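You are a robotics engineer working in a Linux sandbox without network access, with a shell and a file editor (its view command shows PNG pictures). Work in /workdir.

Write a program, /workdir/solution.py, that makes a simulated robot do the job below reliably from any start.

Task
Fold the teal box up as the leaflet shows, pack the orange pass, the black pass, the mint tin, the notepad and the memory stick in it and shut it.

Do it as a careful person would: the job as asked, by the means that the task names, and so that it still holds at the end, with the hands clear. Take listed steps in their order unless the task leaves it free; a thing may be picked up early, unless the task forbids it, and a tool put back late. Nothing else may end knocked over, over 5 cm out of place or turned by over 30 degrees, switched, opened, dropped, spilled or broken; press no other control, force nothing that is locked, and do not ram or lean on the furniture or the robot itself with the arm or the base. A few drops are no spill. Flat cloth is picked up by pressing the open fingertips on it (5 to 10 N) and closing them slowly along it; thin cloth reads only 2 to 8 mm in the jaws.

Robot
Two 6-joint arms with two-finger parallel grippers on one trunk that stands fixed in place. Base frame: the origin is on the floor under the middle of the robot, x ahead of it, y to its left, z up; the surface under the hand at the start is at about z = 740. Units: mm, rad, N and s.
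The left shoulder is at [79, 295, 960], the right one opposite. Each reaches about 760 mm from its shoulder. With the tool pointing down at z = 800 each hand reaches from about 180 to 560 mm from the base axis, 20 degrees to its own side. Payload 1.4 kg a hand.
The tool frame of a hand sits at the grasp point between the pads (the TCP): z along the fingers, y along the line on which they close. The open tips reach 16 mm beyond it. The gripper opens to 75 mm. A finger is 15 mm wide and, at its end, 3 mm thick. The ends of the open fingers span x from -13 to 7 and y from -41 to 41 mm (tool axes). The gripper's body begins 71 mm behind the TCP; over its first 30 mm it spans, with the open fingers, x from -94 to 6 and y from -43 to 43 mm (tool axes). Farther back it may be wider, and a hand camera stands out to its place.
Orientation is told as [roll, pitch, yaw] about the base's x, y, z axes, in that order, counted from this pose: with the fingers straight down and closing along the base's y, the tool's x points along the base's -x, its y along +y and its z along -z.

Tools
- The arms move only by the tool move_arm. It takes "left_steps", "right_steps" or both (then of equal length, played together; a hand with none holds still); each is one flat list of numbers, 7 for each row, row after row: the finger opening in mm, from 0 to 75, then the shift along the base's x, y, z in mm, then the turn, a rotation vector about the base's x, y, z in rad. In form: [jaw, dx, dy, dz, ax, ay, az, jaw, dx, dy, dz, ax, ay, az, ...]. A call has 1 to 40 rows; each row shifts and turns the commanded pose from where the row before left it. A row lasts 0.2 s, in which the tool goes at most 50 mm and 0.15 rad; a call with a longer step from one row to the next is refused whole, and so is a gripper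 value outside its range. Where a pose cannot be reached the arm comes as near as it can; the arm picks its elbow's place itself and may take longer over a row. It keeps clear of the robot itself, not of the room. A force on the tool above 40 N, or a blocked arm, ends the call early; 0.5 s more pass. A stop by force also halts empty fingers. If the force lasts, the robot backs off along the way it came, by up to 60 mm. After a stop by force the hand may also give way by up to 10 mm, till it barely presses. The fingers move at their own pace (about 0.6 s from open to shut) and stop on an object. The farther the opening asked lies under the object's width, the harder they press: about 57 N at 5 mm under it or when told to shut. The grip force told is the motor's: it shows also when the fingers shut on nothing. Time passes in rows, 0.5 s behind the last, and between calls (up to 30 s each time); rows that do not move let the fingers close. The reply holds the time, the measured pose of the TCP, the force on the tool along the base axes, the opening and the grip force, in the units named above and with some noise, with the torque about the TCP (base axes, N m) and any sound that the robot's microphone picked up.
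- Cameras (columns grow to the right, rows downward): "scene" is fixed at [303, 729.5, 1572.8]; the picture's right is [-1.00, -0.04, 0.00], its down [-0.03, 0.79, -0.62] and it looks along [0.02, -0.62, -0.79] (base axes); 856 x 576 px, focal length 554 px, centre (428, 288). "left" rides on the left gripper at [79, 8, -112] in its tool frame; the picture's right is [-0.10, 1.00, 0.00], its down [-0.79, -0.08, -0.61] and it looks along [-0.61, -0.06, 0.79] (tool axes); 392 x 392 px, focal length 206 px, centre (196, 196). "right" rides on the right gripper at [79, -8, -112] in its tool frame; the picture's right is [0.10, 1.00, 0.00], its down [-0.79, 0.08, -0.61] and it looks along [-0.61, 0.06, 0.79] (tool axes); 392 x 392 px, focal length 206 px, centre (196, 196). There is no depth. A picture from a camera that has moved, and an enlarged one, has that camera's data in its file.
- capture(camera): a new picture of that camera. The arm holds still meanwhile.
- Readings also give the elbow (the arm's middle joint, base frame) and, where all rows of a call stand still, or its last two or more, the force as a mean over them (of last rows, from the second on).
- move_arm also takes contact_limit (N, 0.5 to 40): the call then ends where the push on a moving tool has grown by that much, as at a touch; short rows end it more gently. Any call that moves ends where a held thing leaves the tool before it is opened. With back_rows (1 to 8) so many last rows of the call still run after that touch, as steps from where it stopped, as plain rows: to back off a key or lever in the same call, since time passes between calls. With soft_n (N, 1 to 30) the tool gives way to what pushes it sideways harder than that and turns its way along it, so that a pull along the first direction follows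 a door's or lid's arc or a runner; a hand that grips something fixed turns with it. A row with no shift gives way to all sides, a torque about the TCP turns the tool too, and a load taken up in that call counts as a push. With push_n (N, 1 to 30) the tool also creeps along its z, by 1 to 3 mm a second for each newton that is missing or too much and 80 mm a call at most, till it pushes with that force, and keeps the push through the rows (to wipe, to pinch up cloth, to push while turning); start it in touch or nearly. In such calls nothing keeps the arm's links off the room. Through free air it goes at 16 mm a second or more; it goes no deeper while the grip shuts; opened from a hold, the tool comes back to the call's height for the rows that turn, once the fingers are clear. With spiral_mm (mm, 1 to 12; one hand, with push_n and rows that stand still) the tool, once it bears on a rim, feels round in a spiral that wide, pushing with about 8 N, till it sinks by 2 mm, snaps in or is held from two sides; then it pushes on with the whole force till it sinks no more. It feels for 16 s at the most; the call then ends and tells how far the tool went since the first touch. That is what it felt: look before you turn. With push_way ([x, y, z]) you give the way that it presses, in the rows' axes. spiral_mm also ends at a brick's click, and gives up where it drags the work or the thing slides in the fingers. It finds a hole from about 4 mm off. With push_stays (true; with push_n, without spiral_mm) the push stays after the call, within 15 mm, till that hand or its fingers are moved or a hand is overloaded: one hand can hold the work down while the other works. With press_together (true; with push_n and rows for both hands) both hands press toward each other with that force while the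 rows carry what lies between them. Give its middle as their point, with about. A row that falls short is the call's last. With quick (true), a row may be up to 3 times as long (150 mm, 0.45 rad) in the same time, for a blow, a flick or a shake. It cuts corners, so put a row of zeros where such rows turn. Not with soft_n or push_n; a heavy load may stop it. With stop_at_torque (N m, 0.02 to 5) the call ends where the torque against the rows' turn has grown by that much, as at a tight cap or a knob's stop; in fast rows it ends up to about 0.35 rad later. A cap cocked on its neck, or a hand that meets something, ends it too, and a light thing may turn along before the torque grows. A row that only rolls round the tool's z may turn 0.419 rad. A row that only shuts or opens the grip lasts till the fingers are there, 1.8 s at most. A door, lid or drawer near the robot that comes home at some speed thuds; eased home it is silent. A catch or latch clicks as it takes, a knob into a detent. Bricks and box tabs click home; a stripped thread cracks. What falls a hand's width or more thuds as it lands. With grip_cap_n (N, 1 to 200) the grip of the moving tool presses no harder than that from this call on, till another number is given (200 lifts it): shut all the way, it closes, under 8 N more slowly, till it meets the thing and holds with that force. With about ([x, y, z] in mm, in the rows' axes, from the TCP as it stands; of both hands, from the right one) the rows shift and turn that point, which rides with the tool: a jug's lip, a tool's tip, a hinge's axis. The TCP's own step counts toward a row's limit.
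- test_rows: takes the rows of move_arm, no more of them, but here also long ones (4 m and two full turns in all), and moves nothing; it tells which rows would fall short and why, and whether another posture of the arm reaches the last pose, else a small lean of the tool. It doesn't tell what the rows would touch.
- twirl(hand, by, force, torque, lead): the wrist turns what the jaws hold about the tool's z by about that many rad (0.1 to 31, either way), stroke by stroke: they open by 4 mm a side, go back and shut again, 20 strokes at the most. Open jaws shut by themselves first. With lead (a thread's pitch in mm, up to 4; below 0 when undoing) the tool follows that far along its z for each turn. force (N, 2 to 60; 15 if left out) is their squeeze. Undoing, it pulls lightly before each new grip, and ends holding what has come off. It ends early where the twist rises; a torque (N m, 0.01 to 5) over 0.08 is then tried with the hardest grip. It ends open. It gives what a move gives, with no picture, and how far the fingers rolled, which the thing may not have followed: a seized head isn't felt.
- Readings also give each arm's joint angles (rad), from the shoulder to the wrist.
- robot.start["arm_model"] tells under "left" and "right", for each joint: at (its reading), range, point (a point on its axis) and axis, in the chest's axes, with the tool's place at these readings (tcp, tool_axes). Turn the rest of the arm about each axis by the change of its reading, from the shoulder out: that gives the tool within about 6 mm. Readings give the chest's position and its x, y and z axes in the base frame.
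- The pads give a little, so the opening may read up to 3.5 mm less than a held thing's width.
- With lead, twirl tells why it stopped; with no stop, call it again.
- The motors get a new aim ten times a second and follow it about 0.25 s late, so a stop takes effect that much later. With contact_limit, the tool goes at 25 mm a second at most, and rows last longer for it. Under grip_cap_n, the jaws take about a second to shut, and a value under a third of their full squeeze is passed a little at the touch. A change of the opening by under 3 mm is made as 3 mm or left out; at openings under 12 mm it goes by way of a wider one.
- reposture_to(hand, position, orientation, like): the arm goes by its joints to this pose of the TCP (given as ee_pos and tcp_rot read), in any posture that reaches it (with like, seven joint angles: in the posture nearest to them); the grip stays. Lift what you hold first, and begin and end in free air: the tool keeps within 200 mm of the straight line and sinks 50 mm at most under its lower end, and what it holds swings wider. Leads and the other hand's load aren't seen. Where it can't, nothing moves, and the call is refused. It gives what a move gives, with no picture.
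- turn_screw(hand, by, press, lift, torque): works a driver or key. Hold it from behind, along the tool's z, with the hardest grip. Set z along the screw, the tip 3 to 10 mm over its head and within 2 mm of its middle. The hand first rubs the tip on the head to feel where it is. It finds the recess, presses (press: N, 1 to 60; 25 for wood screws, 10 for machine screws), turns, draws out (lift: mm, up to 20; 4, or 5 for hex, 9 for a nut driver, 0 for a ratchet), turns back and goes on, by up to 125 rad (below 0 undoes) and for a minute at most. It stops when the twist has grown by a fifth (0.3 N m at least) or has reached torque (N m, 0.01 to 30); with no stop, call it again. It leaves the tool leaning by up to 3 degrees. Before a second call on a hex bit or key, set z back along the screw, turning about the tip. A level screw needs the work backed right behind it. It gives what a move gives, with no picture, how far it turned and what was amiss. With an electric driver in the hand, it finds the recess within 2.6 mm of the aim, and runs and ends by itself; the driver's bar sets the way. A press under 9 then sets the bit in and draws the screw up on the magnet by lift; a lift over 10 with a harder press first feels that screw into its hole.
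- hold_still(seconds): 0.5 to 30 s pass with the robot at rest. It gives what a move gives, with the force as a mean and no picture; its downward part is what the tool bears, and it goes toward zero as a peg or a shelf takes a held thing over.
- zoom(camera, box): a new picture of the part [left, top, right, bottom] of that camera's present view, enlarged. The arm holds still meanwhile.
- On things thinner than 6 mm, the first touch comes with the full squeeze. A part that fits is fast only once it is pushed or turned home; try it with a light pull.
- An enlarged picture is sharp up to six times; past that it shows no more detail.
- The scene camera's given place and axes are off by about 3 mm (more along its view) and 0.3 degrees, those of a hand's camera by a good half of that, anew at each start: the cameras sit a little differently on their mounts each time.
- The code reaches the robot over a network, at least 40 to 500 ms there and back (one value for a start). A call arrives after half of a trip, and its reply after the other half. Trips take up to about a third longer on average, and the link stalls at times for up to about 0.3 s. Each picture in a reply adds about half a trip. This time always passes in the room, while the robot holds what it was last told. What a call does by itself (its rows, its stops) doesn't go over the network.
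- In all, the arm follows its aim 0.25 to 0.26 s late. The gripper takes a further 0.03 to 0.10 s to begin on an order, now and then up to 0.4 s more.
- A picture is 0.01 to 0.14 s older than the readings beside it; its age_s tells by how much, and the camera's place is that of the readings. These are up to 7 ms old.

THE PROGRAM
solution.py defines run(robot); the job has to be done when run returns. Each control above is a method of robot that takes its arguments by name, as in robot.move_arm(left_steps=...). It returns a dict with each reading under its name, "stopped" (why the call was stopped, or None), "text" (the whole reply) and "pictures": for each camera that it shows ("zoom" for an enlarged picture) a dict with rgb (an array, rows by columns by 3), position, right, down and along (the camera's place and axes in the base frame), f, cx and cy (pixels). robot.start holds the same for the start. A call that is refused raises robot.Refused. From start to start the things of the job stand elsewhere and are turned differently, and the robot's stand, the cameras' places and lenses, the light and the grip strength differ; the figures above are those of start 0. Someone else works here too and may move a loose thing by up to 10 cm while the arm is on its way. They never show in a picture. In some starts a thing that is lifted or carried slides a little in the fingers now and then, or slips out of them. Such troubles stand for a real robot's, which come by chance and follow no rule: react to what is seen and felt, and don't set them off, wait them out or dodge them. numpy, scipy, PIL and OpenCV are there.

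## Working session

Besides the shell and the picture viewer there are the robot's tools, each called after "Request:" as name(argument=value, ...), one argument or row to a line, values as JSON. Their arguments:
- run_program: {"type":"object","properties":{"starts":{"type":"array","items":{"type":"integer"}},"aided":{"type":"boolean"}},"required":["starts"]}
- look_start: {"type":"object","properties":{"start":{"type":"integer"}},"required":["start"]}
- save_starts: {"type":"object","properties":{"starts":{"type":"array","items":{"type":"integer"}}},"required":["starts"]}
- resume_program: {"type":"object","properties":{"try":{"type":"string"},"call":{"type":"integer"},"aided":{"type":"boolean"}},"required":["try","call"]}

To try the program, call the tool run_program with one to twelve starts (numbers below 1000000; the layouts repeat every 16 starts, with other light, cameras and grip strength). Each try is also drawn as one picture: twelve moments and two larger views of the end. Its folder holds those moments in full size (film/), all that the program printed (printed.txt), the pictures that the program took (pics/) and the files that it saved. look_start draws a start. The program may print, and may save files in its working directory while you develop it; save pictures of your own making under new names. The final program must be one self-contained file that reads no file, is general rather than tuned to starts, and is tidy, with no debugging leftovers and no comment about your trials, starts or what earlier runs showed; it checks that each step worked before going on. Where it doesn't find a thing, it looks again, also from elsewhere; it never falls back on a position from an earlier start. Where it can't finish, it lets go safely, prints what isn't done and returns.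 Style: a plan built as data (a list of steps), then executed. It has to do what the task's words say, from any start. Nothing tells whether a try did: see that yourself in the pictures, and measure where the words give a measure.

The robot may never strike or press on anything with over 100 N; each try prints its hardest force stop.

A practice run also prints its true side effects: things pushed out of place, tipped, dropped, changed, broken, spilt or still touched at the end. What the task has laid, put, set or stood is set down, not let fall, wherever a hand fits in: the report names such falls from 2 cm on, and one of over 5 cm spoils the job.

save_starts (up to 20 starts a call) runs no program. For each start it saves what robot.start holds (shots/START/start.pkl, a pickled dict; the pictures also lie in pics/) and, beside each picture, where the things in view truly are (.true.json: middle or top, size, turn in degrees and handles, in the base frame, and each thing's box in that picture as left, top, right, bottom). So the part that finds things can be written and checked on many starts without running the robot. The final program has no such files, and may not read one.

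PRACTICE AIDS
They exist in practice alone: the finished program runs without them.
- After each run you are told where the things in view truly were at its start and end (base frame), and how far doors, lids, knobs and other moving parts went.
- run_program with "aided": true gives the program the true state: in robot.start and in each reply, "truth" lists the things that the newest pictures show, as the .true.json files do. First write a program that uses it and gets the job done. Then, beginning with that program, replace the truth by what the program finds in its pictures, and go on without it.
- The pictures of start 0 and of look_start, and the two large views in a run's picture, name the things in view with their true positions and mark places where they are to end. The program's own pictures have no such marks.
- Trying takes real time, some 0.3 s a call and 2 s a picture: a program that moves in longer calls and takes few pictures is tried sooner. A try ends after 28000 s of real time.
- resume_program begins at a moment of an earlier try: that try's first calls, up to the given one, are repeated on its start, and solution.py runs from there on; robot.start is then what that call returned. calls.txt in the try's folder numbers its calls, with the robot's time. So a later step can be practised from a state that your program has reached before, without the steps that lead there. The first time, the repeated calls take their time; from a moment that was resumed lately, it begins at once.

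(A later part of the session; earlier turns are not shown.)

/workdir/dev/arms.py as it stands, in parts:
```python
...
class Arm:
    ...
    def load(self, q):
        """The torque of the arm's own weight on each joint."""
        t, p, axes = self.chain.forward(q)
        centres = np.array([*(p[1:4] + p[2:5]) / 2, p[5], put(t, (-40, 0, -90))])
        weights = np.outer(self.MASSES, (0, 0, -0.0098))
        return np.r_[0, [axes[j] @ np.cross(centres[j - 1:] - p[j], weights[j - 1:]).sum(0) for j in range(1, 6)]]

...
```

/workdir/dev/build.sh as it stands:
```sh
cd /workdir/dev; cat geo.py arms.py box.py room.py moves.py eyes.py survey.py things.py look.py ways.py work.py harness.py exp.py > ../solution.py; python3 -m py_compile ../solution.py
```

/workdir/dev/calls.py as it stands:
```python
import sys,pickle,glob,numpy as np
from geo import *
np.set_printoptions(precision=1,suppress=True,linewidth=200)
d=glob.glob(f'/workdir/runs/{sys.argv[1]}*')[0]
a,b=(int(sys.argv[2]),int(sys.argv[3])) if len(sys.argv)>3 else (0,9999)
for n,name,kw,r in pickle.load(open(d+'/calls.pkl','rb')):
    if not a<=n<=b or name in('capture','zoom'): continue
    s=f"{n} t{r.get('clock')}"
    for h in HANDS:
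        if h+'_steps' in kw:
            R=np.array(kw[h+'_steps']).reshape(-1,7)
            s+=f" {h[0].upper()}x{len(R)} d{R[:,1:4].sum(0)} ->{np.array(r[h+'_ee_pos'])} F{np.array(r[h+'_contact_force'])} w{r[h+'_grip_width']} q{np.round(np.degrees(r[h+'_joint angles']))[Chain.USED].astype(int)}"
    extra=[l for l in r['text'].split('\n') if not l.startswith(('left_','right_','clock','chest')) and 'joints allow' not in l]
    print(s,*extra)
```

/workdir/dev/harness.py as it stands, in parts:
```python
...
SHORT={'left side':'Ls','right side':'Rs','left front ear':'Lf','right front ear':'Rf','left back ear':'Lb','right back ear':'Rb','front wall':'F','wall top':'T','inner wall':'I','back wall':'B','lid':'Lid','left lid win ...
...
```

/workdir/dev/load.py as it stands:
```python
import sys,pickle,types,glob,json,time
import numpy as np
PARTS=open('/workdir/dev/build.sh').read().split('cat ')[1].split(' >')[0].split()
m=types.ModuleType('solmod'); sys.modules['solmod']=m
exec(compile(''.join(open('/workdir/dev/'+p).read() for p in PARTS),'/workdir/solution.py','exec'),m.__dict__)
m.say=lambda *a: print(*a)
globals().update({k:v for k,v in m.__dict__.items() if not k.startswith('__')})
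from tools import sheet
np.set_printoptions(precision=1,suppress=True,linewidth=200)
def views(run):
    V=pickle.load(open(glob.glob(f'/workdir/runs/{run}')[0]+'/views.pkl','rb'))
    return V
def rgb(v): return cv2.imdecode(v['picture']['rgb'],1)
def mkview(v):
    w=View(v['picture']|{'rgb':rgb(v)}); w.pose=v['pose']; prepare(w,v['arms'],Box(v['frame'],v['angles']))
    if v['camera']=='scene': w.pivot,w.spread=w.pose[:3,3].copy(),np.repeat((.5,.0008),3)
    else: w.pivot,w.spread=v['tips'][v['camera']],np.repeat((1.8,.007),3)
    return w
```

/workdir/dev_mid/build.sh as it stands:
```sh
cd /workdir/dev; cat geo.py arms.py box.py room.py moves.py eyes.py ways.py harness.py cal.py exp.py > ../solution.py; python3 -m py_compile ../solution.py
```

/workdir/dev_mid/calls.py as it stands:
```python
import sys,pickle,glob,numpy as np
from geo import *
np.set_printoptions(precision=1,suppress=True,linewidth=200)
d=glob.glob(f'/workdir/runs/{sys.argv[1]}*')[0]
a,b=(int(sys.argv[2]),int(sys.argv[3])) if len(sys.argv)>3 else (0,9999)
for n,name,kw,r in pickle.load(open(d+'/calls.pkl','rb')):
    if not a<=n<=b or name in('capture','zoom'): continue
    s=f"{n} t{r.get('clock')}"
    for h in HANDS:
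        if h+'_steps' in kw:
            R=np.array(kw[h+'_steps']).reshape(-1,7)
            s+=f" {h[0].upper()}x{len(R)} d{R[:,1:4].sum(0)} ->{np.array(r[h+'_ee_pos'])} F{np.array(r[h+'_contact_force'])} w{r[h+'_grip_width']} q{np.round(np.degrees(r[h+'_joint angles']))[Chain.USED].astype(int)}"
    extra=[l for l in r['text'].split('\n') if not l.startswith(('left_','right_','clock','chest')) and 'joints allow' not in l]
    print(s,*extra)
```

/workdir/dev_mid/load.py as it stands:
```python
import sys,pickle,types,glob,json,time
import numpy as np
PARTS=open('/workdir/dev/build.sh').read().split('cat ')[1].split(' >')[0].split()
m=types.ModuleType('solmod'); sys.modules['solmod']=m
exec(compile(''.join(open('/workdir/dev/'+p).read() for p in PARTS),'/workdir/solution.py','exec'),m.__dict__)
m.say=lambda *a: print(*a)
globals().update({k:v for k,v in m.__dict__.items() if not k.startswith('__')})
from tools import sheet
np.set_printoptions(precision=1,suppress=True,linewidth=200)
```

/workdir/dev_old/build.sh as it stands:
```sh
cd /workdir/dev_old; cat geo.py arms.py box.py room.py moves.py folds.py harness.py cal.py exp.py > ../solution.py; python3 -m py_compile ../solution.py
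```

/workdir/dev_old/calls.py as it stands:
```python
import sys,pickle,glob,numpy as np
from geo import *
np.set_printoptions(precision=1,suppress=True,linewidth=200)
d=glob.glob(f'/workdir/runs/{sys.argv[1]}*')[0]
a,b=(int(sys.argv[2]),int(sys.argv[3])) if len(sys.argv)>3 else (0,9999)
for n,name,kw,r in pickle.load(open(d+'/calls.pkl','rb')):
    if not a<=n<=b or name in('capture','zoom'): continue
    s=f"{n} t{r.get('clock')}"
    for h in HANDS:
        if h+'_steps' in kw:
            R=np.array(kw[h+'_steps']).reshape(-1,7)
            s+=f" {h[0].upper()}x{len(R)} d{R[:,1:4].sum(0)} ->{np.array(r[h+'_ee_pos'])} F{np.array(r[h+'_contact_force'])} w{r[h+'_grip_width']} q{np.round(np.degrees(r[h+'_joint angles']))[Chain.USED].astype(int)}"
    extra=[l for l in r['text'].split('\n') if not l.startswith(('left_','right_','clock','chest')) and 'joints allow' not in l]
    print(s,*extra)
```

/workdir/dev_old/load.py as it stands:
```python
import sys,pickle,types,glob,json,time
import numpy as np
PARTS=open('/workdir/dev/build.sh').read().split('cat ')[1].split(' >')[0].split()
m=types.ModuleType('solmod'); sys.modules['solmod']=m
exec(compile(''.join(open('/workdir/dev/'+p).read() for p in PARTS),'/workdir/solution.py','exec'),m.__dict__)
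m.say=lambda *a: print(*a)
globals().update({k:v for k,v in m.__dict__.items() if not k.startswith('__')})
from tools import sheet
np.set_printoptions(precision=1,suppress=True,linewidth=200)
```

```bash
cd /workdir/runs; awk '/STEP 13/{f=1} f' 084_start62/log.txt | grep -v "File\|~~~\|main(\|execute(\|stand" | cut -c1-150 | head -70 | tail -52; for s in 48 49 50 51 52 53 55 57 58; do echo == $s; awk '/STEP 14/{f=1} /STEP 16/{f=0} f' 084_start$s/log.txt | grep "front\|roll\|pinch\|seat" | grep -v STEP | cut -c1-90 | sed 's/^\[[0-9]*\] *//' | tr '\n' '|' | cut -c1-420; echo; done
```

```text
[503]  settle [1.0] r(90, 12, -13) 
[512]   lift 70 69.2 62.4 61.6 54.6 G 5.4
[516]  see rs 168/254 370,67,-2 e1,0,0 r0,-1,0 T9~3(5) Lf86~3(62)!
[516]  settle [0.99] r(90, 12, -13) 
[525]   lift 70 69.4 63.7 63.2 56.2 G 5.6
[529]  see rs 168/253 370,70,-2 e1,0,0 r0,-1,0 T11~3(6) Lf86~3(62)!
[529]  settle [0.99] r(90, 12, -13) 
[541]   lift 70 67.6 65.3 62.7 61.4 59.0 51.7 G 5.0
[545]  see rs 167/252 370,73,-2 e1,0,0 r0,-1,1 T15~3(12) Lf86~3(62)!
[545]  settle [0.98] r(90, 12, -13) 
[555]   lift 69 68.4 62.9 53.8 14.0 7.5 G 3.2
[559]  see rs 142/244 370,77,-2 e1,1,0 r0,-1,0 T58~1(56) Lf86~3(62)!
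[559] STEP 14 RaiseFront front wall t 1115 cpu 95
[559]  settle [0.64] r(90, 18, 0, 105) l(-25, 55, 45, 18, 270) 
[564]  see lrs 296/393 369,78,-2 e0,2,0 l-1,3,1 r0,-7,0 Lf86~3(62)!
[570]   front 85.4 24.8 -4.3 short 0.2 2.6
[575]  see lrs 225/285 369,76,-2 e0,0,0 l-2,0,1 r1,0,1 F41~2(43) T45~3(41)
[577]  see lrsr 407/538 369,77,-2 e1,1,0 l-2,0,1 r1,0,0 r0,-2,2 F42~1(43) T44~1(41)
[577] STEP 15 RollIn front wall t 1149 cpu 99
[577]  settle [-1.0] [335.   0.   0.]
[577]  slide 1.0 l(0, 200, 0, 0, 0) r(0, -45, 0, 0, 0)
[587]  see lrs 261/337 338,13,-1 e1,0,0 l0,2,0 r1,-2,1
[587]  settle [0.44] r(90,) l(-25, 55, 45, 18, 270) 
[592]  see lrs 370/482 337,13,-1 e0,1,0 l0,2,1 r0,-3,1
[595]   roll 36.4 85.3 73.8 11.0 [  1.  10. -48.]
[596]   swung 6.5 81.1 79.1 10.9 [ -1.  -9. -48.]
[597]   pinch 6.8 80.8 79.7 11.0 [  1.  -6. -49.]
[602]  see lrs 345/457 338,13,-1 e1,1,0 l-1,0,1 r-1,-1,1 F47~1(47) T66~2(57)!
[602]  settle [0.46] r(90,) l(-25, 55, 45, 18, 270) 
[606]   roll 39.8 90.6 98.9 27.4 [  2.  -6. -18.]
[607]   swung 35.9 90.5 98.4 28.0 [  0. -15. -24.]
[608]   pinch 27.8 90.4 98.5 28.0 [  2.  -9. -28.]
[609]   swung 41.1 90.5 98.0 28.7 [ -1. -17. -21.]
[610]   pinch 32.8 90.0 98.2 29.0 [ -0. -11. -24.]
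[615]  see lrs 443/564 338,13,-1 e1,1,0 l-1,1,1 r0,-2,1 F50~1(50) T67~1(67)
[615]  settle [0.43] r(90,) l(-25, 55, 45, 18, 270) 
[619]   roll 39.5 90.4 98.4 28.3 [  1.  -4. -18.]
[620]   swung 37.2 90.5 98.0 28.7 [ -0. -14. -24.]
[621]   pinch 28.9 90.3 98.2 28.5 [  1.  -9. -27.]
[622]   swung 42.6 90.4 97.6 29.3 [ -2. -17. -20.]
[623]   pinch 34.3 89.8 97.9 29.5 [ -1. -10. -23.]
[628]  see lrs 451/566 338,12,-1 e1,0,0 l0,1,1 r0,-2,2 F52~1(51) T67~1(69)
[628]  settle [0.44] r(90,) l(-25, 55, 45, 18, 270) 
[631]   roll 40.0 90.3 98.2 28.5 [  0.  -5. -18.]
[632]   swung 36.1 90.5 97.7 28.9 [ -1. -15. -25.]
[633]   pinch 27.3 90.3 98.0 28.7 [  0.  -8. -29.]
[634]   swung 41.1 90.4 97.6 29.2 [ -3. -16. -22.]
[635]   pinch 33.8 89.9 98.1 29.2 [ -2. -11. -24.]
[640]  see lrs 464/562 338,12,-1 e1,1,0 l-1,1,0 r0,-1,2 F53~1(52) T68~1(70)
    raise Trouble(f"the {step.name} doesn't stay as it should")
solmod.Trouble: the front wall doesn't stay as it should
[640] END cpu 107 clock None
== 48
front 90.3 12.1 12.2 short 0.8 2.5|roll 35.6 90.5 51.8 96.0 [-1. -0. -6.]|pinch 8.4 90.5 58.8 120.6 [ -2.   1. -11.]|seat 6.5 9.3 9.6 89.7 80.5 99.9 heard: click, click|seat 10 10.5 2.9 89.5 88.7 90.5 heard: click, click|

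== 49
front 90.5 23.8 1.2 short 0.9 2.5|roll 34.9 90.5 98.2 53.8 [-0.  1. -2.]|pinch 8.8 89.9 72.2 107.9 [-1.  1. -9.]|seat 6.5 8.8 26.8 89.7 80.3 100.1 heard: click, click|seat 10 10.1 1.8 89.5 91.2 88.5 heard: click, click|

== 50
front 90.5 5.8 18.6 short 1.7 2.4|roll 38.1 90.5 26.0 117.3 [-1. -1. -6.]|pinch 8.8 90.5 57.0 121.8 [ -2.   2. -13.]|seat 6.5 8.8 8.1 90.3 63.5 116.2 |seat 8.8 9.2 5.8 90.0 80.2 100.2 heard: click, click|seat 10 10.5 2.3 89.5 83.0 96.2 heard: click, click|

== 51
front 87.2 29.1 -1.7 short 0.4 2.5|roll 36.4 90.5 98.3 50.4 [-2.  2. -3.]|pinch 9.6 90.4 68.6 109.7 [ -3.   2. -11.]|seat 6.5 9.0 21.2 90.0 80.9 99.5 heard: click, click|seat 10 10.2 1.3 89.5 91.4 88.5 heard: click, click|

== 52
front 85.0 28.2 1.3 short 0.9 2.3|roll 37.4 90.5 98.3 39.7 [ -0.  -1. -11.]|pinch 9.4 89.9 69.4 109.2 [ -1.   2. -19.]|seat 6.5 9.0 33.0 89.6 86.0 94.5 heard: click, click|seat 10 10.1 1.9 89.5 90.9 89.0 heard: click, click|

== 53
front 89.8 23.7 1.2 short 0.9 2.4|roll 36.9 90.5 98.2 45.1 [-1. -0. -8.]|pinch 15.9 89.2 82.4 83.4 [ -0.  -2. -16.]|pinch 8.8 90.0 69.8 110.2 [ 0.  2. -4.]|seat 6.5 9.3 9.2 89.9 90.5 90.1 heard: click, click|seat 10 10.0 1.2 89.5 91.2 88.6 heard: click, click|

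== 55
front 88.3 28.6 -1.5 short 0.8 2.3|roll 36.9 90.5 98.3 47.5 [ 2. -0. -4.]|pinch 8.8 89.8 74.1 106.1 [  2.   2. -11.]|seat 10 10.1 1.8 89.5 91.1 88.7 heard: click, click|

== 57
front 84.1 21.7 -0.3 short 1.5 2.4|roll 35.8 90.5 98.4 42.8 [  1.   1. -12.]|pinch 8.8 90.0 69.8 110.2 [  1.   3. -19.]|seat 6.5 9.3 9.8 89.6 85.0 95.4 heard: click, click|seat 10 8.6 46.6 89.6 85.2 95.3 heard: click, click|

== 58
front 90.1 21.5 2.7 short 1.4 2.6|roll 36.5 90.5 97.8 50.9 [ 1. -2. -3.]|pinch 9.0 90.3 69.8 110.2 [  0.  -3. -12.]|seat 6.5 13.1 10.8 89.6 71.0 102.5 |seat 8.8 9.4 3.5 89.5 90.8 89.7 heard: click, click|seat 10 9.9 2.5 89.5 92.0 87.9 heard: click, click|
```

```bash
cd /workdir/dev; cat vw.py; awk '/STEP 9 /{f=1} /STEP 10 /{f=0} f' ../runs/084_start62/log.txt | cut -c1-170; ./py vw.py 084_start62 590,591,592,600,601,602 3; python calls.py 084_start62 593 599 | cut -c1-220
```

```text
from load import *
# ./py vw.py RUN call,call,... [cols]
V=views(sys.argv[1]); want=[int(x) for x in sys.argv[2].split(',')]; ims=[]
for v in V:
    if v['n'] in want:
        im=rgb(v); s=392/im.shape[0]; im=cv2.resize(im,None,fx=s,fy=s); cv2.putText(im,f"{v['n']}{v['camera'][0]}",(5,20),0,.7,(255,255,0),2); ims.append(im)
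        T={t['name']:t for t in v['truth'] or []}
        print(v['n'],v['camera'],T.get('teal box',{}).get('centre'),' '.join(f"{s}{T['teal box '+n]['now']:.0f}" for n,s in SHORT.items() if 'teal box '+n in T))
c=int(sys.argv[3]) if len(sys.argv)>3 else 3
rows=[np.hstack(ims[i:i+c]) for i in range(0,len(ims),c)]; w=max(r.shape[1] for r in rows)
cv2.imwrite('/tmp/a.png',np.vstack([np.pad(r,((0,0),(0,w-r.shape[1]),(0,0))) for r in rows])[...,::-1])
[334] STEP 9 Push left front ear t 643 cpu 61
[334]  settle [0.8, 0.75] r(315, 18, 90) l(90, 32, -50) 
[339]  see lrs 330/397 442,88,18 e1,0,0 l-1,2,0 r-2,-3,1
[345]   push 142 143.1 short -3.0 trim [ 4. -2.  0.]
[350]  see lrs 284/398 438,87,18 e0,0,0 l1,1,0 r-1,-1,1 Lb-47~3(-45) Lf88~1(89)
[353]  see lrsl 365/495 439,87,18 e1,0,0 l0,1,0 r0,-1,1 l-2,1,1 Lb-50~3(-45) Lf89~1(89)
[356]  see lrslr 468/606 440,87,18 e1,0,0 l1,3,0 r1,-1,1 l-1,1,1 r-3,-2,0 Lb-44~1(-45) Lf89~1(89)
590 left [340.0, 10.0, 742.0] Ls79 Rs84 Lf77 Lb90 Rb92 F42 T42 I-1 B-0
591 right [340.0, 10.0, 742.0] Ls79 Rs84 Lf77 Lb90 Rb92 F42 T42 I-1 B-0
592 scene [340.0, 10.0, 742.0] Ls79 Rs84 Lf77 Lb90 Rb92 F42 T42 I-1 B-0
600 left [340.0, 9.0, 741.0] Ls84 Rs86 Lf82 Lb90 Rb92 F47 T55 I2 B0
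601 right [340.0, 9.0, 741.0] Ls84 Rs86 Lf82 Lb90 Rb92 F47 T55 I2 B0
602 scene [340.0, 9.0, 741.0] Ls84 Rs86 Lf82 Lb90 Rb92 F47 T55 I2 B0
593 t1177.8 Lx12 d[ -23.4   29.7 -103.9] ->[311.7  70.7 759.9] F[ 1.4  1.8 17.9] w0.0 q[ 27  33 124  16  72  72] stops so far: 1, the hardest at 40 N
594 t1179.9 Rx7 d[ -6.    4.3 -84.3] ->[ 287.6 -183.8  796.7] F[ 0.3 -0.2  2.8] w74.9 q[  9  21 132  26  65  11] stops so far: 1, the hardest at 40 N
595 t1187.6 Rx34 d[  5.6 115.2 -24.7] ->[292.5 -79.9 823.3] F[ 0.3 -4.3 24.1] w36.4 q[42 36 95 60 98 43] stops so far: 1, the hardest at 40 N
596 t1189.9 Rx8 d[  1.1 -13.7   0.3] ->[294.5 -73.  818.3] F[ 0.6  1.1 24.1] w6.5 q[42 36 97 56 96 42] stops so far: 1, the hardest at 40 N
597 t1191.5 Rx4 d[-1.2  2.7 -3. ] ->[293.3 -74.3 816.2] F[ 2.  -2.7 27.6] w6.8 q[ 37  30 107  45  86  37] stops so far: 1, the hardest at 40 N
598 t1194.7 Rx12 d[  -3.3 -105.4  110.7] ->[ 289.2 -183.8  878.3] F[ 2.9 -0.1 -1.3] w74.9 q[  9   9 124  46  65  11] stops so far: 1, the hardest at 40 N
599 t1197.1 Lx8 d[ 27.9 -29.7 106.4] ->[315.7  67.5 827.7] F[ 0.4 -0.9 -2.6] w0.0 q[ 26  23 120  30  71  72] stops so far: 1, the hardest at 40 N
```

View /tmp/a.png

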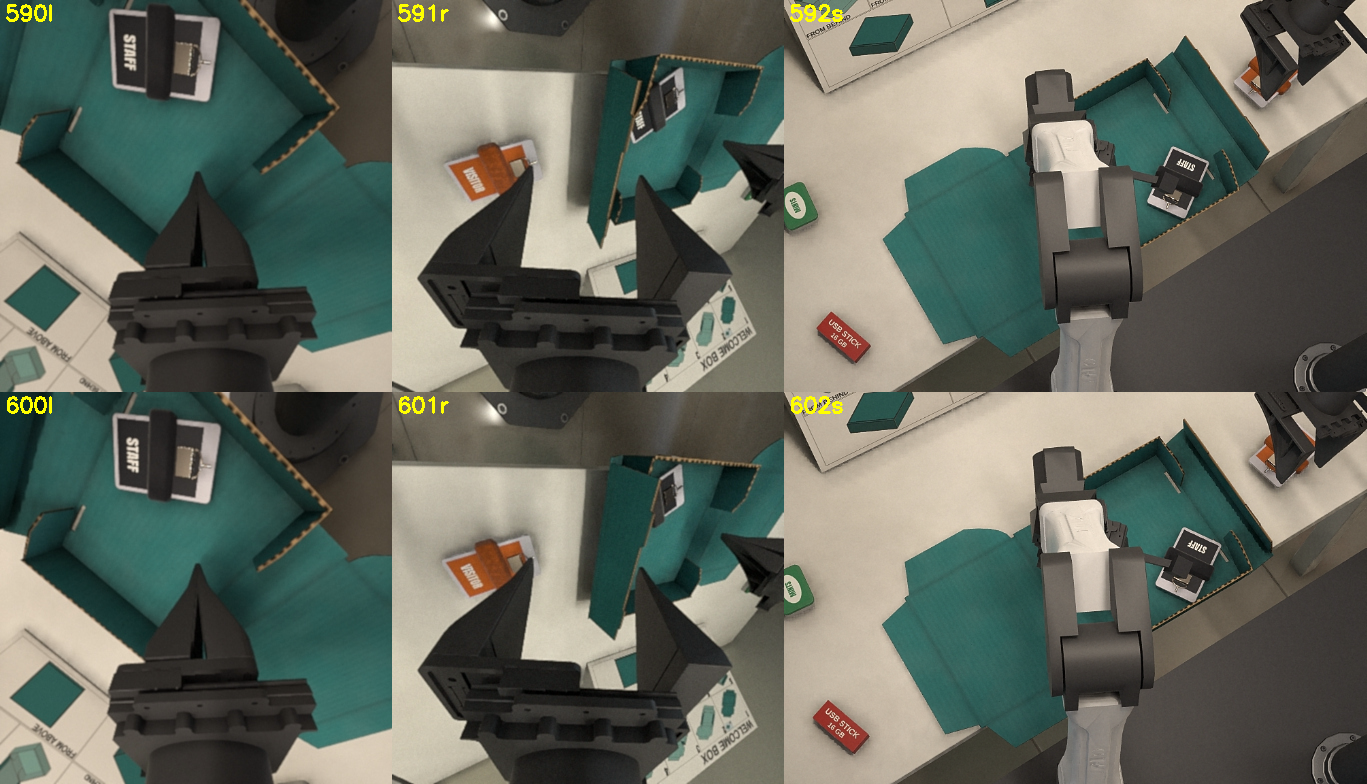

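```bash
cd /workdir/dev; cat > tr.py <<'E'
from load import *
# ./py tr.py RUN a b : truth of the box angles at each scene picture
last=None
for v in views(sys.argv[1]):
    if int(sys.argv[2])<=v['n']<=int(sys.argv[3]):
        T={t['name']:t for t in v['truth'] or []}
        cur={s:round(T['teal box '+n]['now']) for n,s in SHORT.items() if 'teal box '+n in T}
        last=last or {}
        ch={k:x for k,x in cur.items() if abs(last.get(k,999)-x)>1}
        last|=ch
        if ch: print(v['n'],' '.join(f'{k}{x}' for k,x in ch.items()),end=' | ')
print()
E
./py tr.py 084_start62 330 600; awk '/STEP 10 /{f=1} /STEP 14 /{f=0} f' ../runs/084_start62/log.txt | grep -v "stand\| see" | cut -c1-140 | head -24; for s in 48 49 50 51 52 53 55 57 58; do a=$(grep "STEP 13" ../runs/084_start$s/log.txt | sed 's/\[\([0-9]*\).*/\1/'); b=$(grep "STEP 15" ../runs/084_start$s/log.txt | sed 's/\[\([0-9]*\).*/\1/'); ./py tr.py 084_start$s $((a-3)) $((b+14)) | sed 's/ [FTIB]-*[0-9][0-9]*//g; s/ Lid-*[0-9]*//g; s/ [LR]w-*[0-9]*//g; s/ Fl[0-9]*//g; s/| [0-9]* \(| [0-9]* \)*|/|/g'; done
```

```text
332 Ls96 Rs90 Lf-45 Rf-25 Lb-45 Rb-21 F0 T0 B0 | 337 I0 Lid0 Lw0 | 348 Ls86 Lf89 | 356 Fl0 | 370 Lf85 Lb91 | 383 Ls78 Lf50 | 395 Lf61 Rw0 | 412 Rs84 Rf89 Rb-17 | 430 Rb92 | 449 T2 | 489 T4 | 515 T6 | 528 T8 | 544 T13 | 558 T55 | 573 Lf78 F43 T42 | 600 Ls84 Rs86 Lf82 F47 T55 I2 | 
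[356] STEP 10 Push left back ear t 701 cpu 65
[356]  settle [0.63] l(45, 18, 270) r(-90, -32, 50) 
[367]   push 158 151.8 short -1.5 trim [3. 3. 0.]
[372] STEP 11 Push right front ear t 745 cpu 67
[372]  settle [-1.0, -1.0] [335.  60. -10.]
[372]  slide 0.96 l(-60, 200, 0, 0, 0) r(0, -45, 90, 18, 0)
[385]  settle [0.2, -1.0] r(270, 28, 45) l(-90, -16, 50) [335.  60. -10.]
[385]  slide 1.0 l(0, 200, 0, 0, 0) r(0, -45, 135, 0, 0)
[397]  settle [0.8, 0.73] r(315, 18, 45) l(-90, -32, 70) 
[409]   push 142 149.3 short -0.8 trim [-1. -1.  0.]
[416] STEP 12 Push right back ear t 843 cpu 79
[416]  settle [0.73] l(90, 28, 270) r(90, 32, -50) 
[427]   push 158 154.3 short 0.3 trim [-4.  3.  0.]
[432] STEP 13 Fold wall top t 888 cpu 82
[432]  settle [0.32, 0.6, 0.22] r(90, 12, -13) 
[446]   lift 71 62.9 55.4 G 4.9
[450]  settle [0.16] r(90, 12, -13) [375.  60.   0.]
[450]  slide 1.0 l(0, 200, 0, 0, 0) r(0, -45, 0, 0, 0)
[459]  settle [1.0] r(90, 12, -13) 
[472]   lift 71 65.5 57.5 G 5.6
[476]  settle [1.0] r(90, 12, -13) 
[486]   lift 71 64.2 59.0 G 5.1
[490]  settle [0.99] r(90, 12, -13) 
[499]   lift 70 65.3 57.5 G 5.2
282 Rs84 Rf88 Lb93 Rb100 | 287 Ls86 Lf82 | 
333 Rs84 Rf92 Lb95 Rb99 | 338 Ls86 Lf83 | 
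418 Rs85 Rf90 Lb92 Rb100 | 429 Ls85 Lf81 | 
339 Rs84 Rf89 Lb95 Rb99 | 344 Ls86 Lf82 | 
391 Rs85 Rf89 Lb89 Rb103 | 396 Ls86 Lf84 | 
337 Rs84 Rf89 Lb93 Rb101 | 342 Ls86 Lf83 | 
291 Rs84 Rf86 Lb92 Rb100 | 301 Ls86 Lf81 | 
343 Rs85 Rf89 Lb94 Rb102 | 348 Ls85 Lf84 | 
342 Rs86 Rf86 Lb102 Rb90 | 353 Ls84 Lf89 | 
```

```bash
cd /workdir/dev; ./py vw.py 084_start62 68,83,86,91 4 >/dev/null; python calls.py 084_start62 69 82 | cut -c1-200; cp /tmp/a.png /tmp/b.png; head -7 ../runs/084_start49/log.txt | cut -c1-200; cat things.py
```

```text
69 t126.4 Rx10 d[ -3.   -0.1 -39.5] ->[ 699.4 -251.6  766.5] F[-3.6 -0.4  2.5] w45.0 q[  3  67  63   3  78 -26]
70 t130.2 Rx7 d[0. 0. 0.] ->[ 698.1 -251.1  762.4] F[-2.  -1.   1.9] w20.3 q[  3  67  63   4  78 -26]
71 t133.9 Rx15 d[-205.5  -62.5   41.6] ->[ 486.1 -310.   789.5] F[ 2.1  0.  -1.9] w20.3 q[ -3  27 132 -25  78 -27]
72 t135.2 Rx3 d[ -2.9   0.2 -17.4] ->[ 483.6 -310.9  777.8] F[0.3 0.1 1.2] w20.3 q[ -4  29 133 -27  78 -27]
73 t138.2 Rx7 d[ -4.9  -2.4 -32.6] ->[ 495.7 -315.2  758.9] F[ 0.6 -0.1 -0.1] w0.0 q[ -4  35 132 -34  77 -27] stopped in row 7 (right hand): the held thing left the tool; the commanded pose is now the
74 t139.2
75 t140.1
76 t141.4 Lx3 d[-3.8  0.8  2.9] ->[264.2 466.6 987.8] F[ 0.8 -0.1 -1.1] w74.9 q[-34   7  96  79  89 -33] Rx3 d[-15.9  -0.9 -13.6] ->[ 494.2 -315.2  758.1] F[-1.4 -0.2  2.4] w0.0 q[ -4  35 132 -33  77 
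77 t142.9 Lx4 d[ 4.3  0.9 -0.7] ->[267.  468.8 990.3] F[-1.2 -1.6 -1.1] w74.9 q[-34   7  94  79  89 -33]
78 t143.8 Lx1 d[ 0.2 -0.2 10. ] ->[267.6 468.2 998.1] F[-1.4 -0.9 -1. ] w74.9 q[-34   8  92  81  89 -33]
79 t145.4 Rx4 d[ 5.4  5.4 13.3] ->[ 488.  -312.5  758.6] F[-2.3 -0.4  1.3] w0.0 q[ -4  34 133 -33  78 -27]
80 t146.9 Rx4 d[ 6.7 -0.3 98.1] ->[ 487.9 -312.3  851.7] F[-0.2 -0.5 -2. ] w0.0 q[ -4  16 129 -10  78 -27]
81 t147.8
82 t148.7
[48]   spot bla s 0.76 129,-365,-2 e-420,-103 z748
[48]   spot min s 0.86 292,431,-67 e2,-3 z749
[48]   spot not s 0.85 414,427,-88 e1,-3 z749
[48]   spot mem s 0.85 632,376,-113 e-2,-3 z749
[50]   spot ora r 0.53 357,-336,146 e4,2 z748
[63]   spot ora r 0.77 357,-336,148 e3,1 z748
[63] survey edge 99 lea[610.  91.  -3.] bla[ 129. -365.   -2.] min[292. 431. -67.] not[414. 427. -88.] mem[ 632.  376. -113.] ora[ 357. -336.  148.]


# ---------------------------------------------------------------- finding the loose things and the leaflet

# Each thing's hue (None for black), and the blocks of it that have this colour: lowest and highest corner.
_PASS = [((-26, -42, 11), (26, 35, 12)), ((-33.5, -10.5, 3), (33.5, 10.5, 16))]
LOOKS = {"orange pass": ((11, 36), _PASS), "black pass": (None, _PASS), "mint tin": ((100, 165), [((-30, -23, 12), (30, 23, 19))]),
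         "notepad": ((42, 75), [((-25.5, -19, 0), (25.5, 19, 18))]), "memory stick": ((-20, 10), [((-35, -15, 0), (35, 15, 18))])}


def coloured(view, name):
    """The outlines of the patches in a picture that have a thing's colour."""
    hue, saturation, value = cv2.split(cv2.cvtColor(cv2.GaussianBlur(view.rgb, (0, 0), 0.7), cv2.COLOR_RGB2HSV))
    if LOOKS[name][0]:
        low, high = LOOKS[name][0]
        masks = [((hue - low) % 360 < high - low) & (saturation > (0.27 if name == "mint tin" else 0.42)) & (value > 22)]
    else:
        around = np.minimum(cv2.morphologyEx(value, cv2.MORPH_CLOSE, np.ones((81, 81))), 205)
        masks = [(value < share * around) & (view.tint < 0.2 * value + 6) for share in (0.3, 0.42, 0.56)]
    outlines = lambda mask: cv2.findContours(mask.astype(np.uint8), cv2.RETR_EXTERNAL, cv2.CHAIN_APPROX_NONE)[0]
    for mask in masks:
        for outline in outlines(mask & (view.hidden < 0.5)):
            size = np.sqrt(cv2.contourArea(outline))
            if size > 5:
                brush = cv2.getStructuringElement(cv2.MORPH_ELLIPSE, (7, 7)) if size > 40 else np.ones((3, 3))
                yield from outlines(cv2.morphologyEx(cv2.fillPoly(np.zeros(mask.shape, np.uint8), [outline], 1), cv2.MORPH_OPEN, brush))


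def on_level(view, px, z):
    ray = view.pose[:3, :3] @ np.r_[(px - view.centre) / view.f, 1]
    return view.pose[:3, 3] + ray * (z - view.pose[2, 3]) / min(ray[2], -0.01)


def ground(box, point):
    """The height on which a thing lies at a place."""
    return TABLE + CARD * (box.distances(vec(*point[:2], TABLE + 1))[0] < 1)


def find_thing(view, name, box):
    """How well a thing's shape fits the best patch of its colour (0 to 1), and its frame there."""
    blocks = np.array([grid(*zip(*block)) for block in LOOKS[name][1]], float)
    raised = box.corners()[..., 2].max(1) > TABLE + 25
    shown = np.pad((view.hidden < 0.5) & (silhouette(box, view, view.pose, some=raised) == 0), 30)
    best = (0.0, None)
    for outline in coloured(view, name):
        middle = on_level(view, outline.mean((0, 1)), TABLE + 13)
        area = cv2.contourArea(outline) * (put(inv(view.pose), middle)[2] / view.f) ** 2
        if not (len(outline) > 20 and 0.25 < area / np.prod(SIZES[name][:2]) < 2.5 and 120 < middle[0] < 900 and -660 < middle[1] < 760):
            continue
        corner, z = outline.min((0, 1)) - 30, ground(box, middle)
        patch = cv2.fillPoly(np.zeros(np.ptp(outline, axis=(0, 1))[::-1] + 60, np.uint8), [outline - corner], 1)
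        counted = shown[corner[1] + 30:, corner[0] + 30:][:len(patch), :patch.shape[1]] | patch

        def overlap(place):
            frame, shape = pose((*place[:2], z), rot((0, 0, np.radians(place[2])))), np.zeros_like(patch)
            for px in view.project(put(frame, blocks)) - corner:
                cv2.fillConvexPoly(shape, cv2.convexHull((16 * px).astype(np.int32)), 1, shift=4)
            both, either, either_shown = map(np.count_nonzero, (shape & patch, shape | patch, (shape | patch) & counted))
            return both / (0.3 * either + 0.7 * either_shown), frame, place

        fits = [overlap(vec(*middle[:2], yaw)) for yaw in range(0, 360, 20)]
        for step, count in ((6, 12), (4, 8), (3, 6), (3, 4), (2, 4), (2, 4), (2, 3), (1, 3), (1, 2), (1, 2), (1, 2), (0.5, 2), (0.5, 1)):
            fits = [max([f] + [overlap(f[2] + step * way) for way in np.r_[np.eye(3), -np.eye(3)]], key=score_of) for f in fits]
            fits = sorted(fits, key=score_of)[-count:]
        best = max(best, fits[0][:2], key=score_of)
    return best


def find_leaflet(views, box):
    """The leaflet's frame: that of the leaning plane on which its teal drawings lie alike in several pictures."""
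    drawings = [view.teal * (1 - view.hidden) * (1 - cv2.dilate(silhouette(box, view, view.pose), np.ones((9, 9)))) for view in views]
    spots = np.array(grid([0], range(-520, 521, 8), range(15, 260, 8)), float)
    best = (0, None)
    for x, yaw in grid(np.arange(box.frame[0, 3] + 100, 900, 6), np.radians(range(-24, 25, 3))):
        frame = flat_pose(x, 0, yaw) @ pose(r=rot((0, np.radians(27), 0)))
        votes = sum(sample(teal, view.project(put(frame, spots))) for teal, view in zip(drawings, views)) > 1.5
        best = max(best, (votes.sum(), frame, votes), key=score_of)
    return best[1] @ pose((0, np.percentile(spots[best[2], 1], (1, 99)).mean(), 0)) if best[0] > 60 else None
```

View /tmp/b.png

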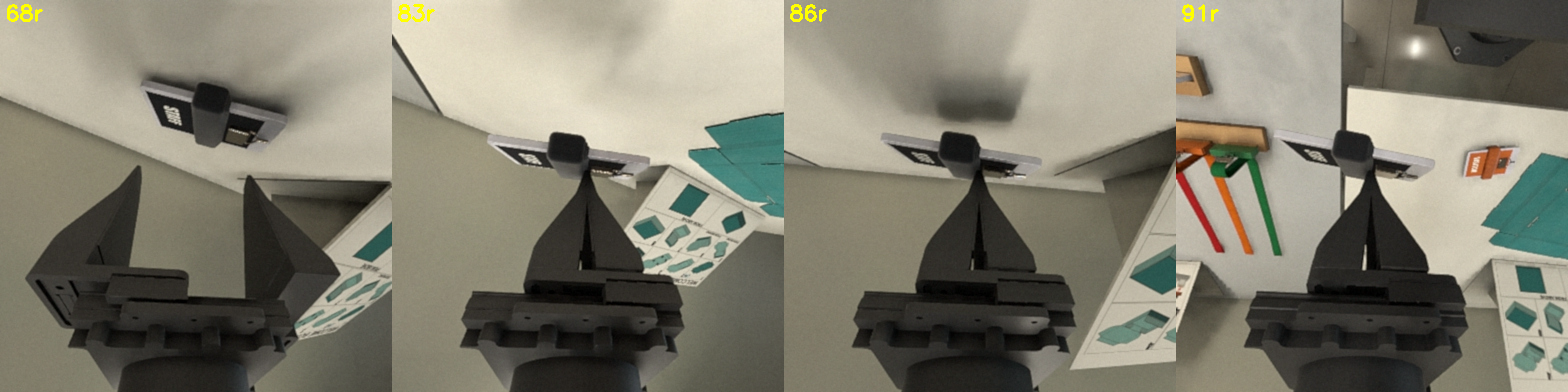

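```bash
cd /workdir/dev; python - <<'E'
import pickle,numpy as np
log=pickle.load(open('/workdir/runs/084_start62/calls.pkl','rb'))
for n,name,kw,r in log:
    if 70<=n<=140 and 'right_steps' in kw:
        s=np.reshape(kw['right_steps'],(-1,7)); print(n,s[0,0],s[-1,0],kw.get('grip_cap_n'),r['right_grip_width'],r['right_grip_force'],r['right_ee_pos'],end=' || ')
E
sed -n 125,174p ways.py
```

```text
70 0.0 0.0 10 20.3 10.6 [698.1, -251.1, 762.4] || 71 0.0 0.0 None 20.3 10.7 [486.1, -310.0, 789.5] || 72 0.0 0.0 None 20.3 10.7 [483.6, -310.9, 777.8] || 73 0.0 0.0 None 0.0 24.1 [495.7, -315.2, 758.9] || 76 0.0 0.0 None 0.0 23.7 [494.2, -315.2, 758.1] || 79 0.0 0.0 None 0.0 24.1 [488.0, -312.5, 758.6] || 80 0.0 0.0 None 0.0 24.5 [487.9, -312.3, 851.7] || 85 75.0 75.0 200 0.0 0.1 [660.3, -245.6, 799.1] || 88 75.0 75.0 200 0.0 0.1 [263.5, -467.6, 989.9] || 95 75.0 75.0 200 0.0 0.2 [416.2, 16.9, 886.3] || 102 75.0 75.0 200 0.0 0.0 [265.6, -466.5, 987.8] || 106 75.0 75.0 200 0.0 0.0 [354.5, -495.0, 816.6] || 108 75.0 75.0 200 0.0 0.1 [265.8, -467.6, 989.3] || 127 0.0 0.0 200 0.0 0.0 [439.7, -2.5, 826.7] || 128 0.0 0.0 None 0.0 39.0 [442.7, 5.1, 777.9] || 131 0.0 0.0 None 0.0 39.8 [440.6, 5.4, 777.3] || 132 0.0 0.0 None 0.0 39.5 [445.3, -0.7, 863.7] || 139 0.0 0.0 200 0.0 39.3 [446.0, -6.7, 825.2] || 140 0.0 0.0 None 0.0 39.5 [443.6, -4.3, 771.7] ||     """The point at which the closed fingers hold the lid in a state, their tips some way under its end."""
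    state = box.folded({"back wall": back, "lid": lid})
    plate = state.poses["lid"]
    normal = plate[:3, 2]
    if back + lid < 90:
        tip, way = put(plate, (LENGTH["lid"], along, 0)) - down * UP, state.frame[:3, 1]
    else:
        tip, way = put(plate, (LENGTH["lid"] - down, along, 0)), -normal
    return Point(touching(state, "lid", r, tip, way), normal, 10, state, normal)


def grips(name):
    """Ways to take a thing: the tool's pose in the thing's axes, the width between the jaws, and a dislike."""
    length, breadth, _ = SIZES[name]
    # the jaws' yaw, where the fingertips go, the width, a dislike
    if "pass" in name:
        holds = [(0, (0, 0, 10), 21, 0)]
    elif "stick" in name:
        holds = [(0, (x, 0, 7), breadth, 0) for x in (-16, 16)]
    else:
        holds = [(0, (0, 0, 5), breadth, 0), (90, (0, 0, 5), length, 0.1)]
    options = []
    for (yaw, spot, width, dislike), flip, lean, tilt in grid(holds, (0, 180), range(-48, 49, 12), (0, -12, 12)):
        if tilt == 0 or abs(lean) > 30:
            r = rot((0, 0, np.radians(yaw + flip))) @ rot((np.radians(tilt), 0, 0)) @ tool(0, lean)
            options.append((standing(spot + UP * abs(r[2, 1]) * width / 3, r), width, dislike + abs(lean) / 150 + abs(tilt) / 50))
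    return options


def carries(box, name, start, goals, neighbours=(), hands=HANDS):
    """Ways to carry a thing from its frame to one of some others, each of them with a dislike."""
    strokes = []
    for (grip, width, dislike), (goal, worse) in grid(grips(name), goals):
        take, lay = (Point(frame @ grip, -2 * UP, 5, box) for frame in (start, goal))
        over = [point.hover(85 if frame[2, 3] > TABLE else 52) for point, frame in ((take, start), (lay, goal))]
        fingers = hand_balls(lay.pose, width + 7)[:FINGERS]
        room = min([6] + [(off_block(fingers, frame, size) - RADII[:FINGERS]).min() for other, frame in neighbours for size in blocks(other)])
        strokes.append(Stroke(width + 7, [name, "floor"], dislike + worse - room / 40, (width, goal), come=over[:1], take=[take], over=over[1:], lay=[lay]))
    return Ways(strokes, hands)


def drags(box, name, frame, heading, goals):
    """Ways to draw a thing along the table to one of some frames, with the closed fingers on its top."""
    strokes = []
    for (goal, dislike), yaw, lean, aside in grid(goals, range(0, 360, 90), (0, 15, 30, 40, 50, 60), (0, -70, 70)):
        top = Point(tiptoe(put(frame, (0, 0, 18)), tool(heading + aside + yaw, lean, heading + aside)), -6 * UP, 6, box)
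        shift = gap(frame, goal)[:3]
        end = top.clear(shift, 6)._replace(push=top.push + 3 * unit(shift))
        strokes.append(Stroke(0, [name], dislike + lean / 300 + abs(aside) / 700, (yaw, lean, aside), come=[top.hover()], press=[top, end]))
    return Ways(strokes)
```

```bash
cd /workdir/dev; ./py tr.py 084_start52 660 850; awk '/STEP 17 /{f=1} /STEP 20 /{f=0} f' ../runs/084_start52/log.txt | grep  "STEP\|bend\|Lw\|Rw\|settle" | cut -c1-140 | tail -16; grep -h -A1 " bend" ../runs/08[24]_*/log.txt | grep -o "bend.* G\|[LR]w[0-9]*~[0-9]*([0-9]*)" | tr '\n' ' ' | sed 's/bend [0-9.]* [0-9.]* G bend/bend/g; s/ G / /g; s/bend/|/g'; python calls.py 084_start52 839 843 | cut -c1-200
```

```text
668 Ls91 Lf90 Lb88 Rb102 B0 Lid0 Lw33 Rw84 Fl0 | 681 Lw54 | 688 Lw86 | 691 Rs90 | 703 Fl14 | 715 Fl33 | 728 Fl60 | 735 Fl80 | 744 Rf90 F90 T90 I89 | 758 Lid-2 | 762 B13 | 
[669]  see ls 222/283 423,-4,-19 e1,0,0 l0,0,-1 Lw31~2(33)
[669]  settle [0.34] l(90, 0, 0) 
[682]  see ls 226/292 424,-5,-20 e1,0,0 l-1,0,1 Lw53~1(54)
[682]  settle [0.3] l(90, 0, 0) 
[685]   bend 18.7 144.3 G 0.9
[689]  see ls 229/303 425,-5,-20 e2,-1,0 l-2,2,1 Lw88~25(86)
[691]  see lsl 346/420 425,-5,-20 e2,-1,0 l-2,2,1 l0,0,1 Lw85~1(86)
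[691] STEP 18 Fold lid flap t 1328 cpu 96
[691]  settle [0.97] l(-90, 0, 40) 
[704]  settle [0.98] l(-90, 0, 40) 
[716]  settle [0.98] l(-90, 0, 40) 
[729]  settle [0.98] l(-90, 0, 40) 
[732]   bend 32.8 134.6 G 0.1
[736] STEP 19 RaiseBack back wall t 1415 cpu 100
[736]  settle [0.96, 1.0, 0.92, 1.0, 0.44, 0.92, 0.74] l('left lid wing', 24) r(60, -35, 0, 18, 0) [415.   0.   0.]
[746]  settle [0.96, 1.0, 0.92, 1.0, 0.95, 0.92, 0.82] l('left lid wing', 24) r(60, -35, 45, 18, 45) 
| 18.5 155.6 Rw91~1(93) | 19.1 151.8 Lw88~25(90) | 18.2 158.6 Rw93~1(95) | 18.2 152.4 Lw89~1(91) | 19.4 155.5 Rw91~1(93) | 20.1 151.8 Lw89~1(90) | 19.2 153.9 Rw88~25(92) | 17.3 153.9 Lw90~1(92) | 18.8 158.8 Rw94~1(95) | 19.0 148.0 Lw87~1(88) | 19.7 155.6 Rw92~1(93) | 19.2 151.2 Lw90~1(90) | 16.7 158.2 Rw93~1(94) | 18.9 154.5 Lw88~25(92) | 18.9 157.7 Rw92~1(94) | 18.6 155.1 Lw92~1(92) | 18.9 158.0 Rw93~1(94) | 20.5 149.3 Lw90~1(89) | 17.3 160.2 Rw95~1(96) | 18.4 152.9 Lw91~1(91) | 20.8 154.7 Rw90~1(92) | 17.7 150.7 Lw88~25(90) | 19.1 153.9 Rw90~1(92) | 18.7 144.3 Lw88~25(86) | 18.9 152.1 Rw89~1(91) | 17.6 152.5 Lw88~25(91) | 18.9 158.9 Rw93~1(95) | 18.7 149.1 Lw87~1(89) | 18.6 158.6 Rw93~1(95) | 18.9 152.1 Lw90~1(91) | 17.9 155.5 Rw92~1(93) | 19.4 152.0 Lw89~1(91) | 30.7 130.5 839 t1636.2 Rx11 d[-26.1 -22.6 -93.9] ->[ 397.1 -103.9  807.7] F[ 1.  -0.9 16.4] w0.0 q[ 10  36 115  10  44  23] stops so far: 2, the hardest at 40 N
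840 t1638.5 Lx8 d[ -1.7 -37.2 -93.5] ->[398.2 328.2 768.5] F[-3.4 -1.1  1.7] w0.0 q[-16  48  92  51  61 -26] stops so far: 2, the hardest at 40 N
841 t1647.3 Lx40 d[ -23.6 -296.6  154. ] ->[373.8  35.6 920.5] F[-1.5  3.   1.9] w0.0 q[26 28 90 49 60 23] stops so far: 2, the hardest at 40 N
842 t1649.7 Lx9 d[ -9.  -42.3 -59.1] ->[367.5  -8.3 901.4] F[-0.4  7.  15.3] w0.0 q[31 31 91 40 59 30] stops so far: 2, the hardest at 40 N
843 t1652.5 Rx11 d[ 30.5  -8.3 103.6] ->[ 398.9 -134.1  857.1] F[ 2.5 -0.3 -1.3] w0.0 q[  6  29 112  24  43  16] stops so far: 2, the hardest at 40 N
```

```bash
cd /workdir/dev; ./py tr.py 084_start52 560 668; awk '/STEP 17 /{f=1} /STEP 18 /{f=0} f' ../runs/084_start52/log.txt | grep -v "spot\|stand" | cut -c1-140 | head -13; grep -B3 -A1 "STOP" ../runs/084_start52/log.txt | cut -c1-150 | head -14; grep -B4 -A3 "STOP" ../runs/084_start58/log.txt | cut -c1-150; grep -B3 -A1 "TROUBLE" ../runs/084_start5[07]/log.txt | cut -c23-150 | head -30
```

```text
568 Rs91 Rf90 Lb88 Rb102 B0 Lid0 Lw0 Rw14 Fl0 | 582 Rw31 | 595 Rw57 | 602 Rw92 | 605 Lf90 | 615 Ls91 F90 T90 I89 | 623 Rw84 | 652 Lw12 | 668 Lw33 | 
[603] STEP 17 Fold left lid wing t 1153 cpu 84
[603]  settle [-1.0] [415.   0. -20.]
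[605]  carry mint tin left 47 lean 12.0 [420. 560.  26.]
[609]   grip 46.4 [2. 3. 4.]
[615]  slide 1.0 l(60, 275, 270, 0, 0) r(55, -45, 90, 0, 0)
[625]  see lrs 253/291 415,-12,-13 e1,0,0 l-1,0,-1 r1,-1,3
[625]  settle [-1.0] [415.   0. -20.]
[625]  slide 1.0 l(-60, 200, 0, 0, 0) r(0, -45, 45, 0, 0)
[637]  see lrs 271/331 418,0,-17 e1,1,0 l-1,-1,-1 r1,-1,2
[637]  settle [0.52] l(90, 0, -20) 
[641]  see ls 223/288 418,-1,-17 e1,0,0 l0,0,0
[649]   lift 58 50.3 42.5 G 0.0
[653]  see ls 226/283 420,-3,-19 e1,0,0 l0,0,0 Lw10~4(12)
[115]  see rs 260/261 421,-156,-1 e0,0,0 r0,0,0
[120]   stand 2.8 66 63.2 0.0 [-2. -4. -2.] [-0.8, -1.7, 22.5]
[121]   stand 2.8 66 61.6 7.9 [-4. -4. -1.] [4.7, -0.4, 22.9]
[122] STOP stopped in row 5 (right hand): the force on the tool passed its limit at 40 N (the readings are from after the stop); the commanded pose is
[122] TROUBLE an arm was stopped (stopped in row 5 (right hand): the force on the tool passed its limit at 40 N (the readings are from after the stop)
--
[130]  settle [0.76] r(-90, 0, 0) 
[137]   stand 2.8 66 62.8 0.0 [-1. -1. -1.] [0.0, -0.7, 23.4]
[138]   stand 2.8 66 62.0 12.0 [-3. -2. -1.] [5.0, -0.1, 23.5]
[139] STOP stopped in row 7 (right hand): the force on the tool passed its limit at 40 N (the readings are from after the stop); the commanded pose is
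[139] TROUBLE an arm was stopped (stopped in row 7 (right hand): the force on the tool passed its limit at 40 N (the readings are from after the stop)
[729]  carry memory stick left 30 lean 0.0 [ 352.  108. -104.]
[731]   spot mem l 0.87 423,518,-74 e1,-5 z749
[733]   grip 29.6 [ 4. -1.  3.]
[736]  see ls 229/295 349,99,166 e1,-1,0 l1,0,3 Lb100~3(94)
[739] STOP stopped in row 2 (left hand): the force on the tool passed its limit at 40 N (the readings are from after the stop); the commanded pose is 
[739] TROUBLE an arm was stopped (stopped in row 2 (left hand): the force on the tool passed its limit at 40 N (the readings are from after the stop);
[747]  see ls 223/290 349,99,166 e0,-1,0 l2,0,4 Lb100~3(94)
[749]   spot mem l 0.95 351,110,-107 e2,0 z762
g.txt-[108]   spot bla s 0.73 279,2,37 e-273,404 z748
g.txt-[108]  carry black pass left 21 lean 0.0 [470. 399. 104.]
g.txt-[112]   grip 0.0 [ 4. -0.  3.]
g.txt:[112] TROUBLE the black pass isn't gripped as meant
g.txt-[120]  see ls 276/305 404,-107,-3 e1,-1,0 l-1,1,0 Rs-1~1

g.txt-[740]  carry orange pass left 21 lean 0.0 [322. -35. -12.]
g.txt-[743]   spot ora l 0.84 320,-30,-11 e2,0 z751
g.txt-[745]   grip 0.0 [ 0. -1. -8.]
g.txt:[745] TROUBLE the orange pass isn't gripped as meant
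g.txt-[753]  see ls 230/290 378,-26,-12 e0,-1,0 l-2,0,1
```

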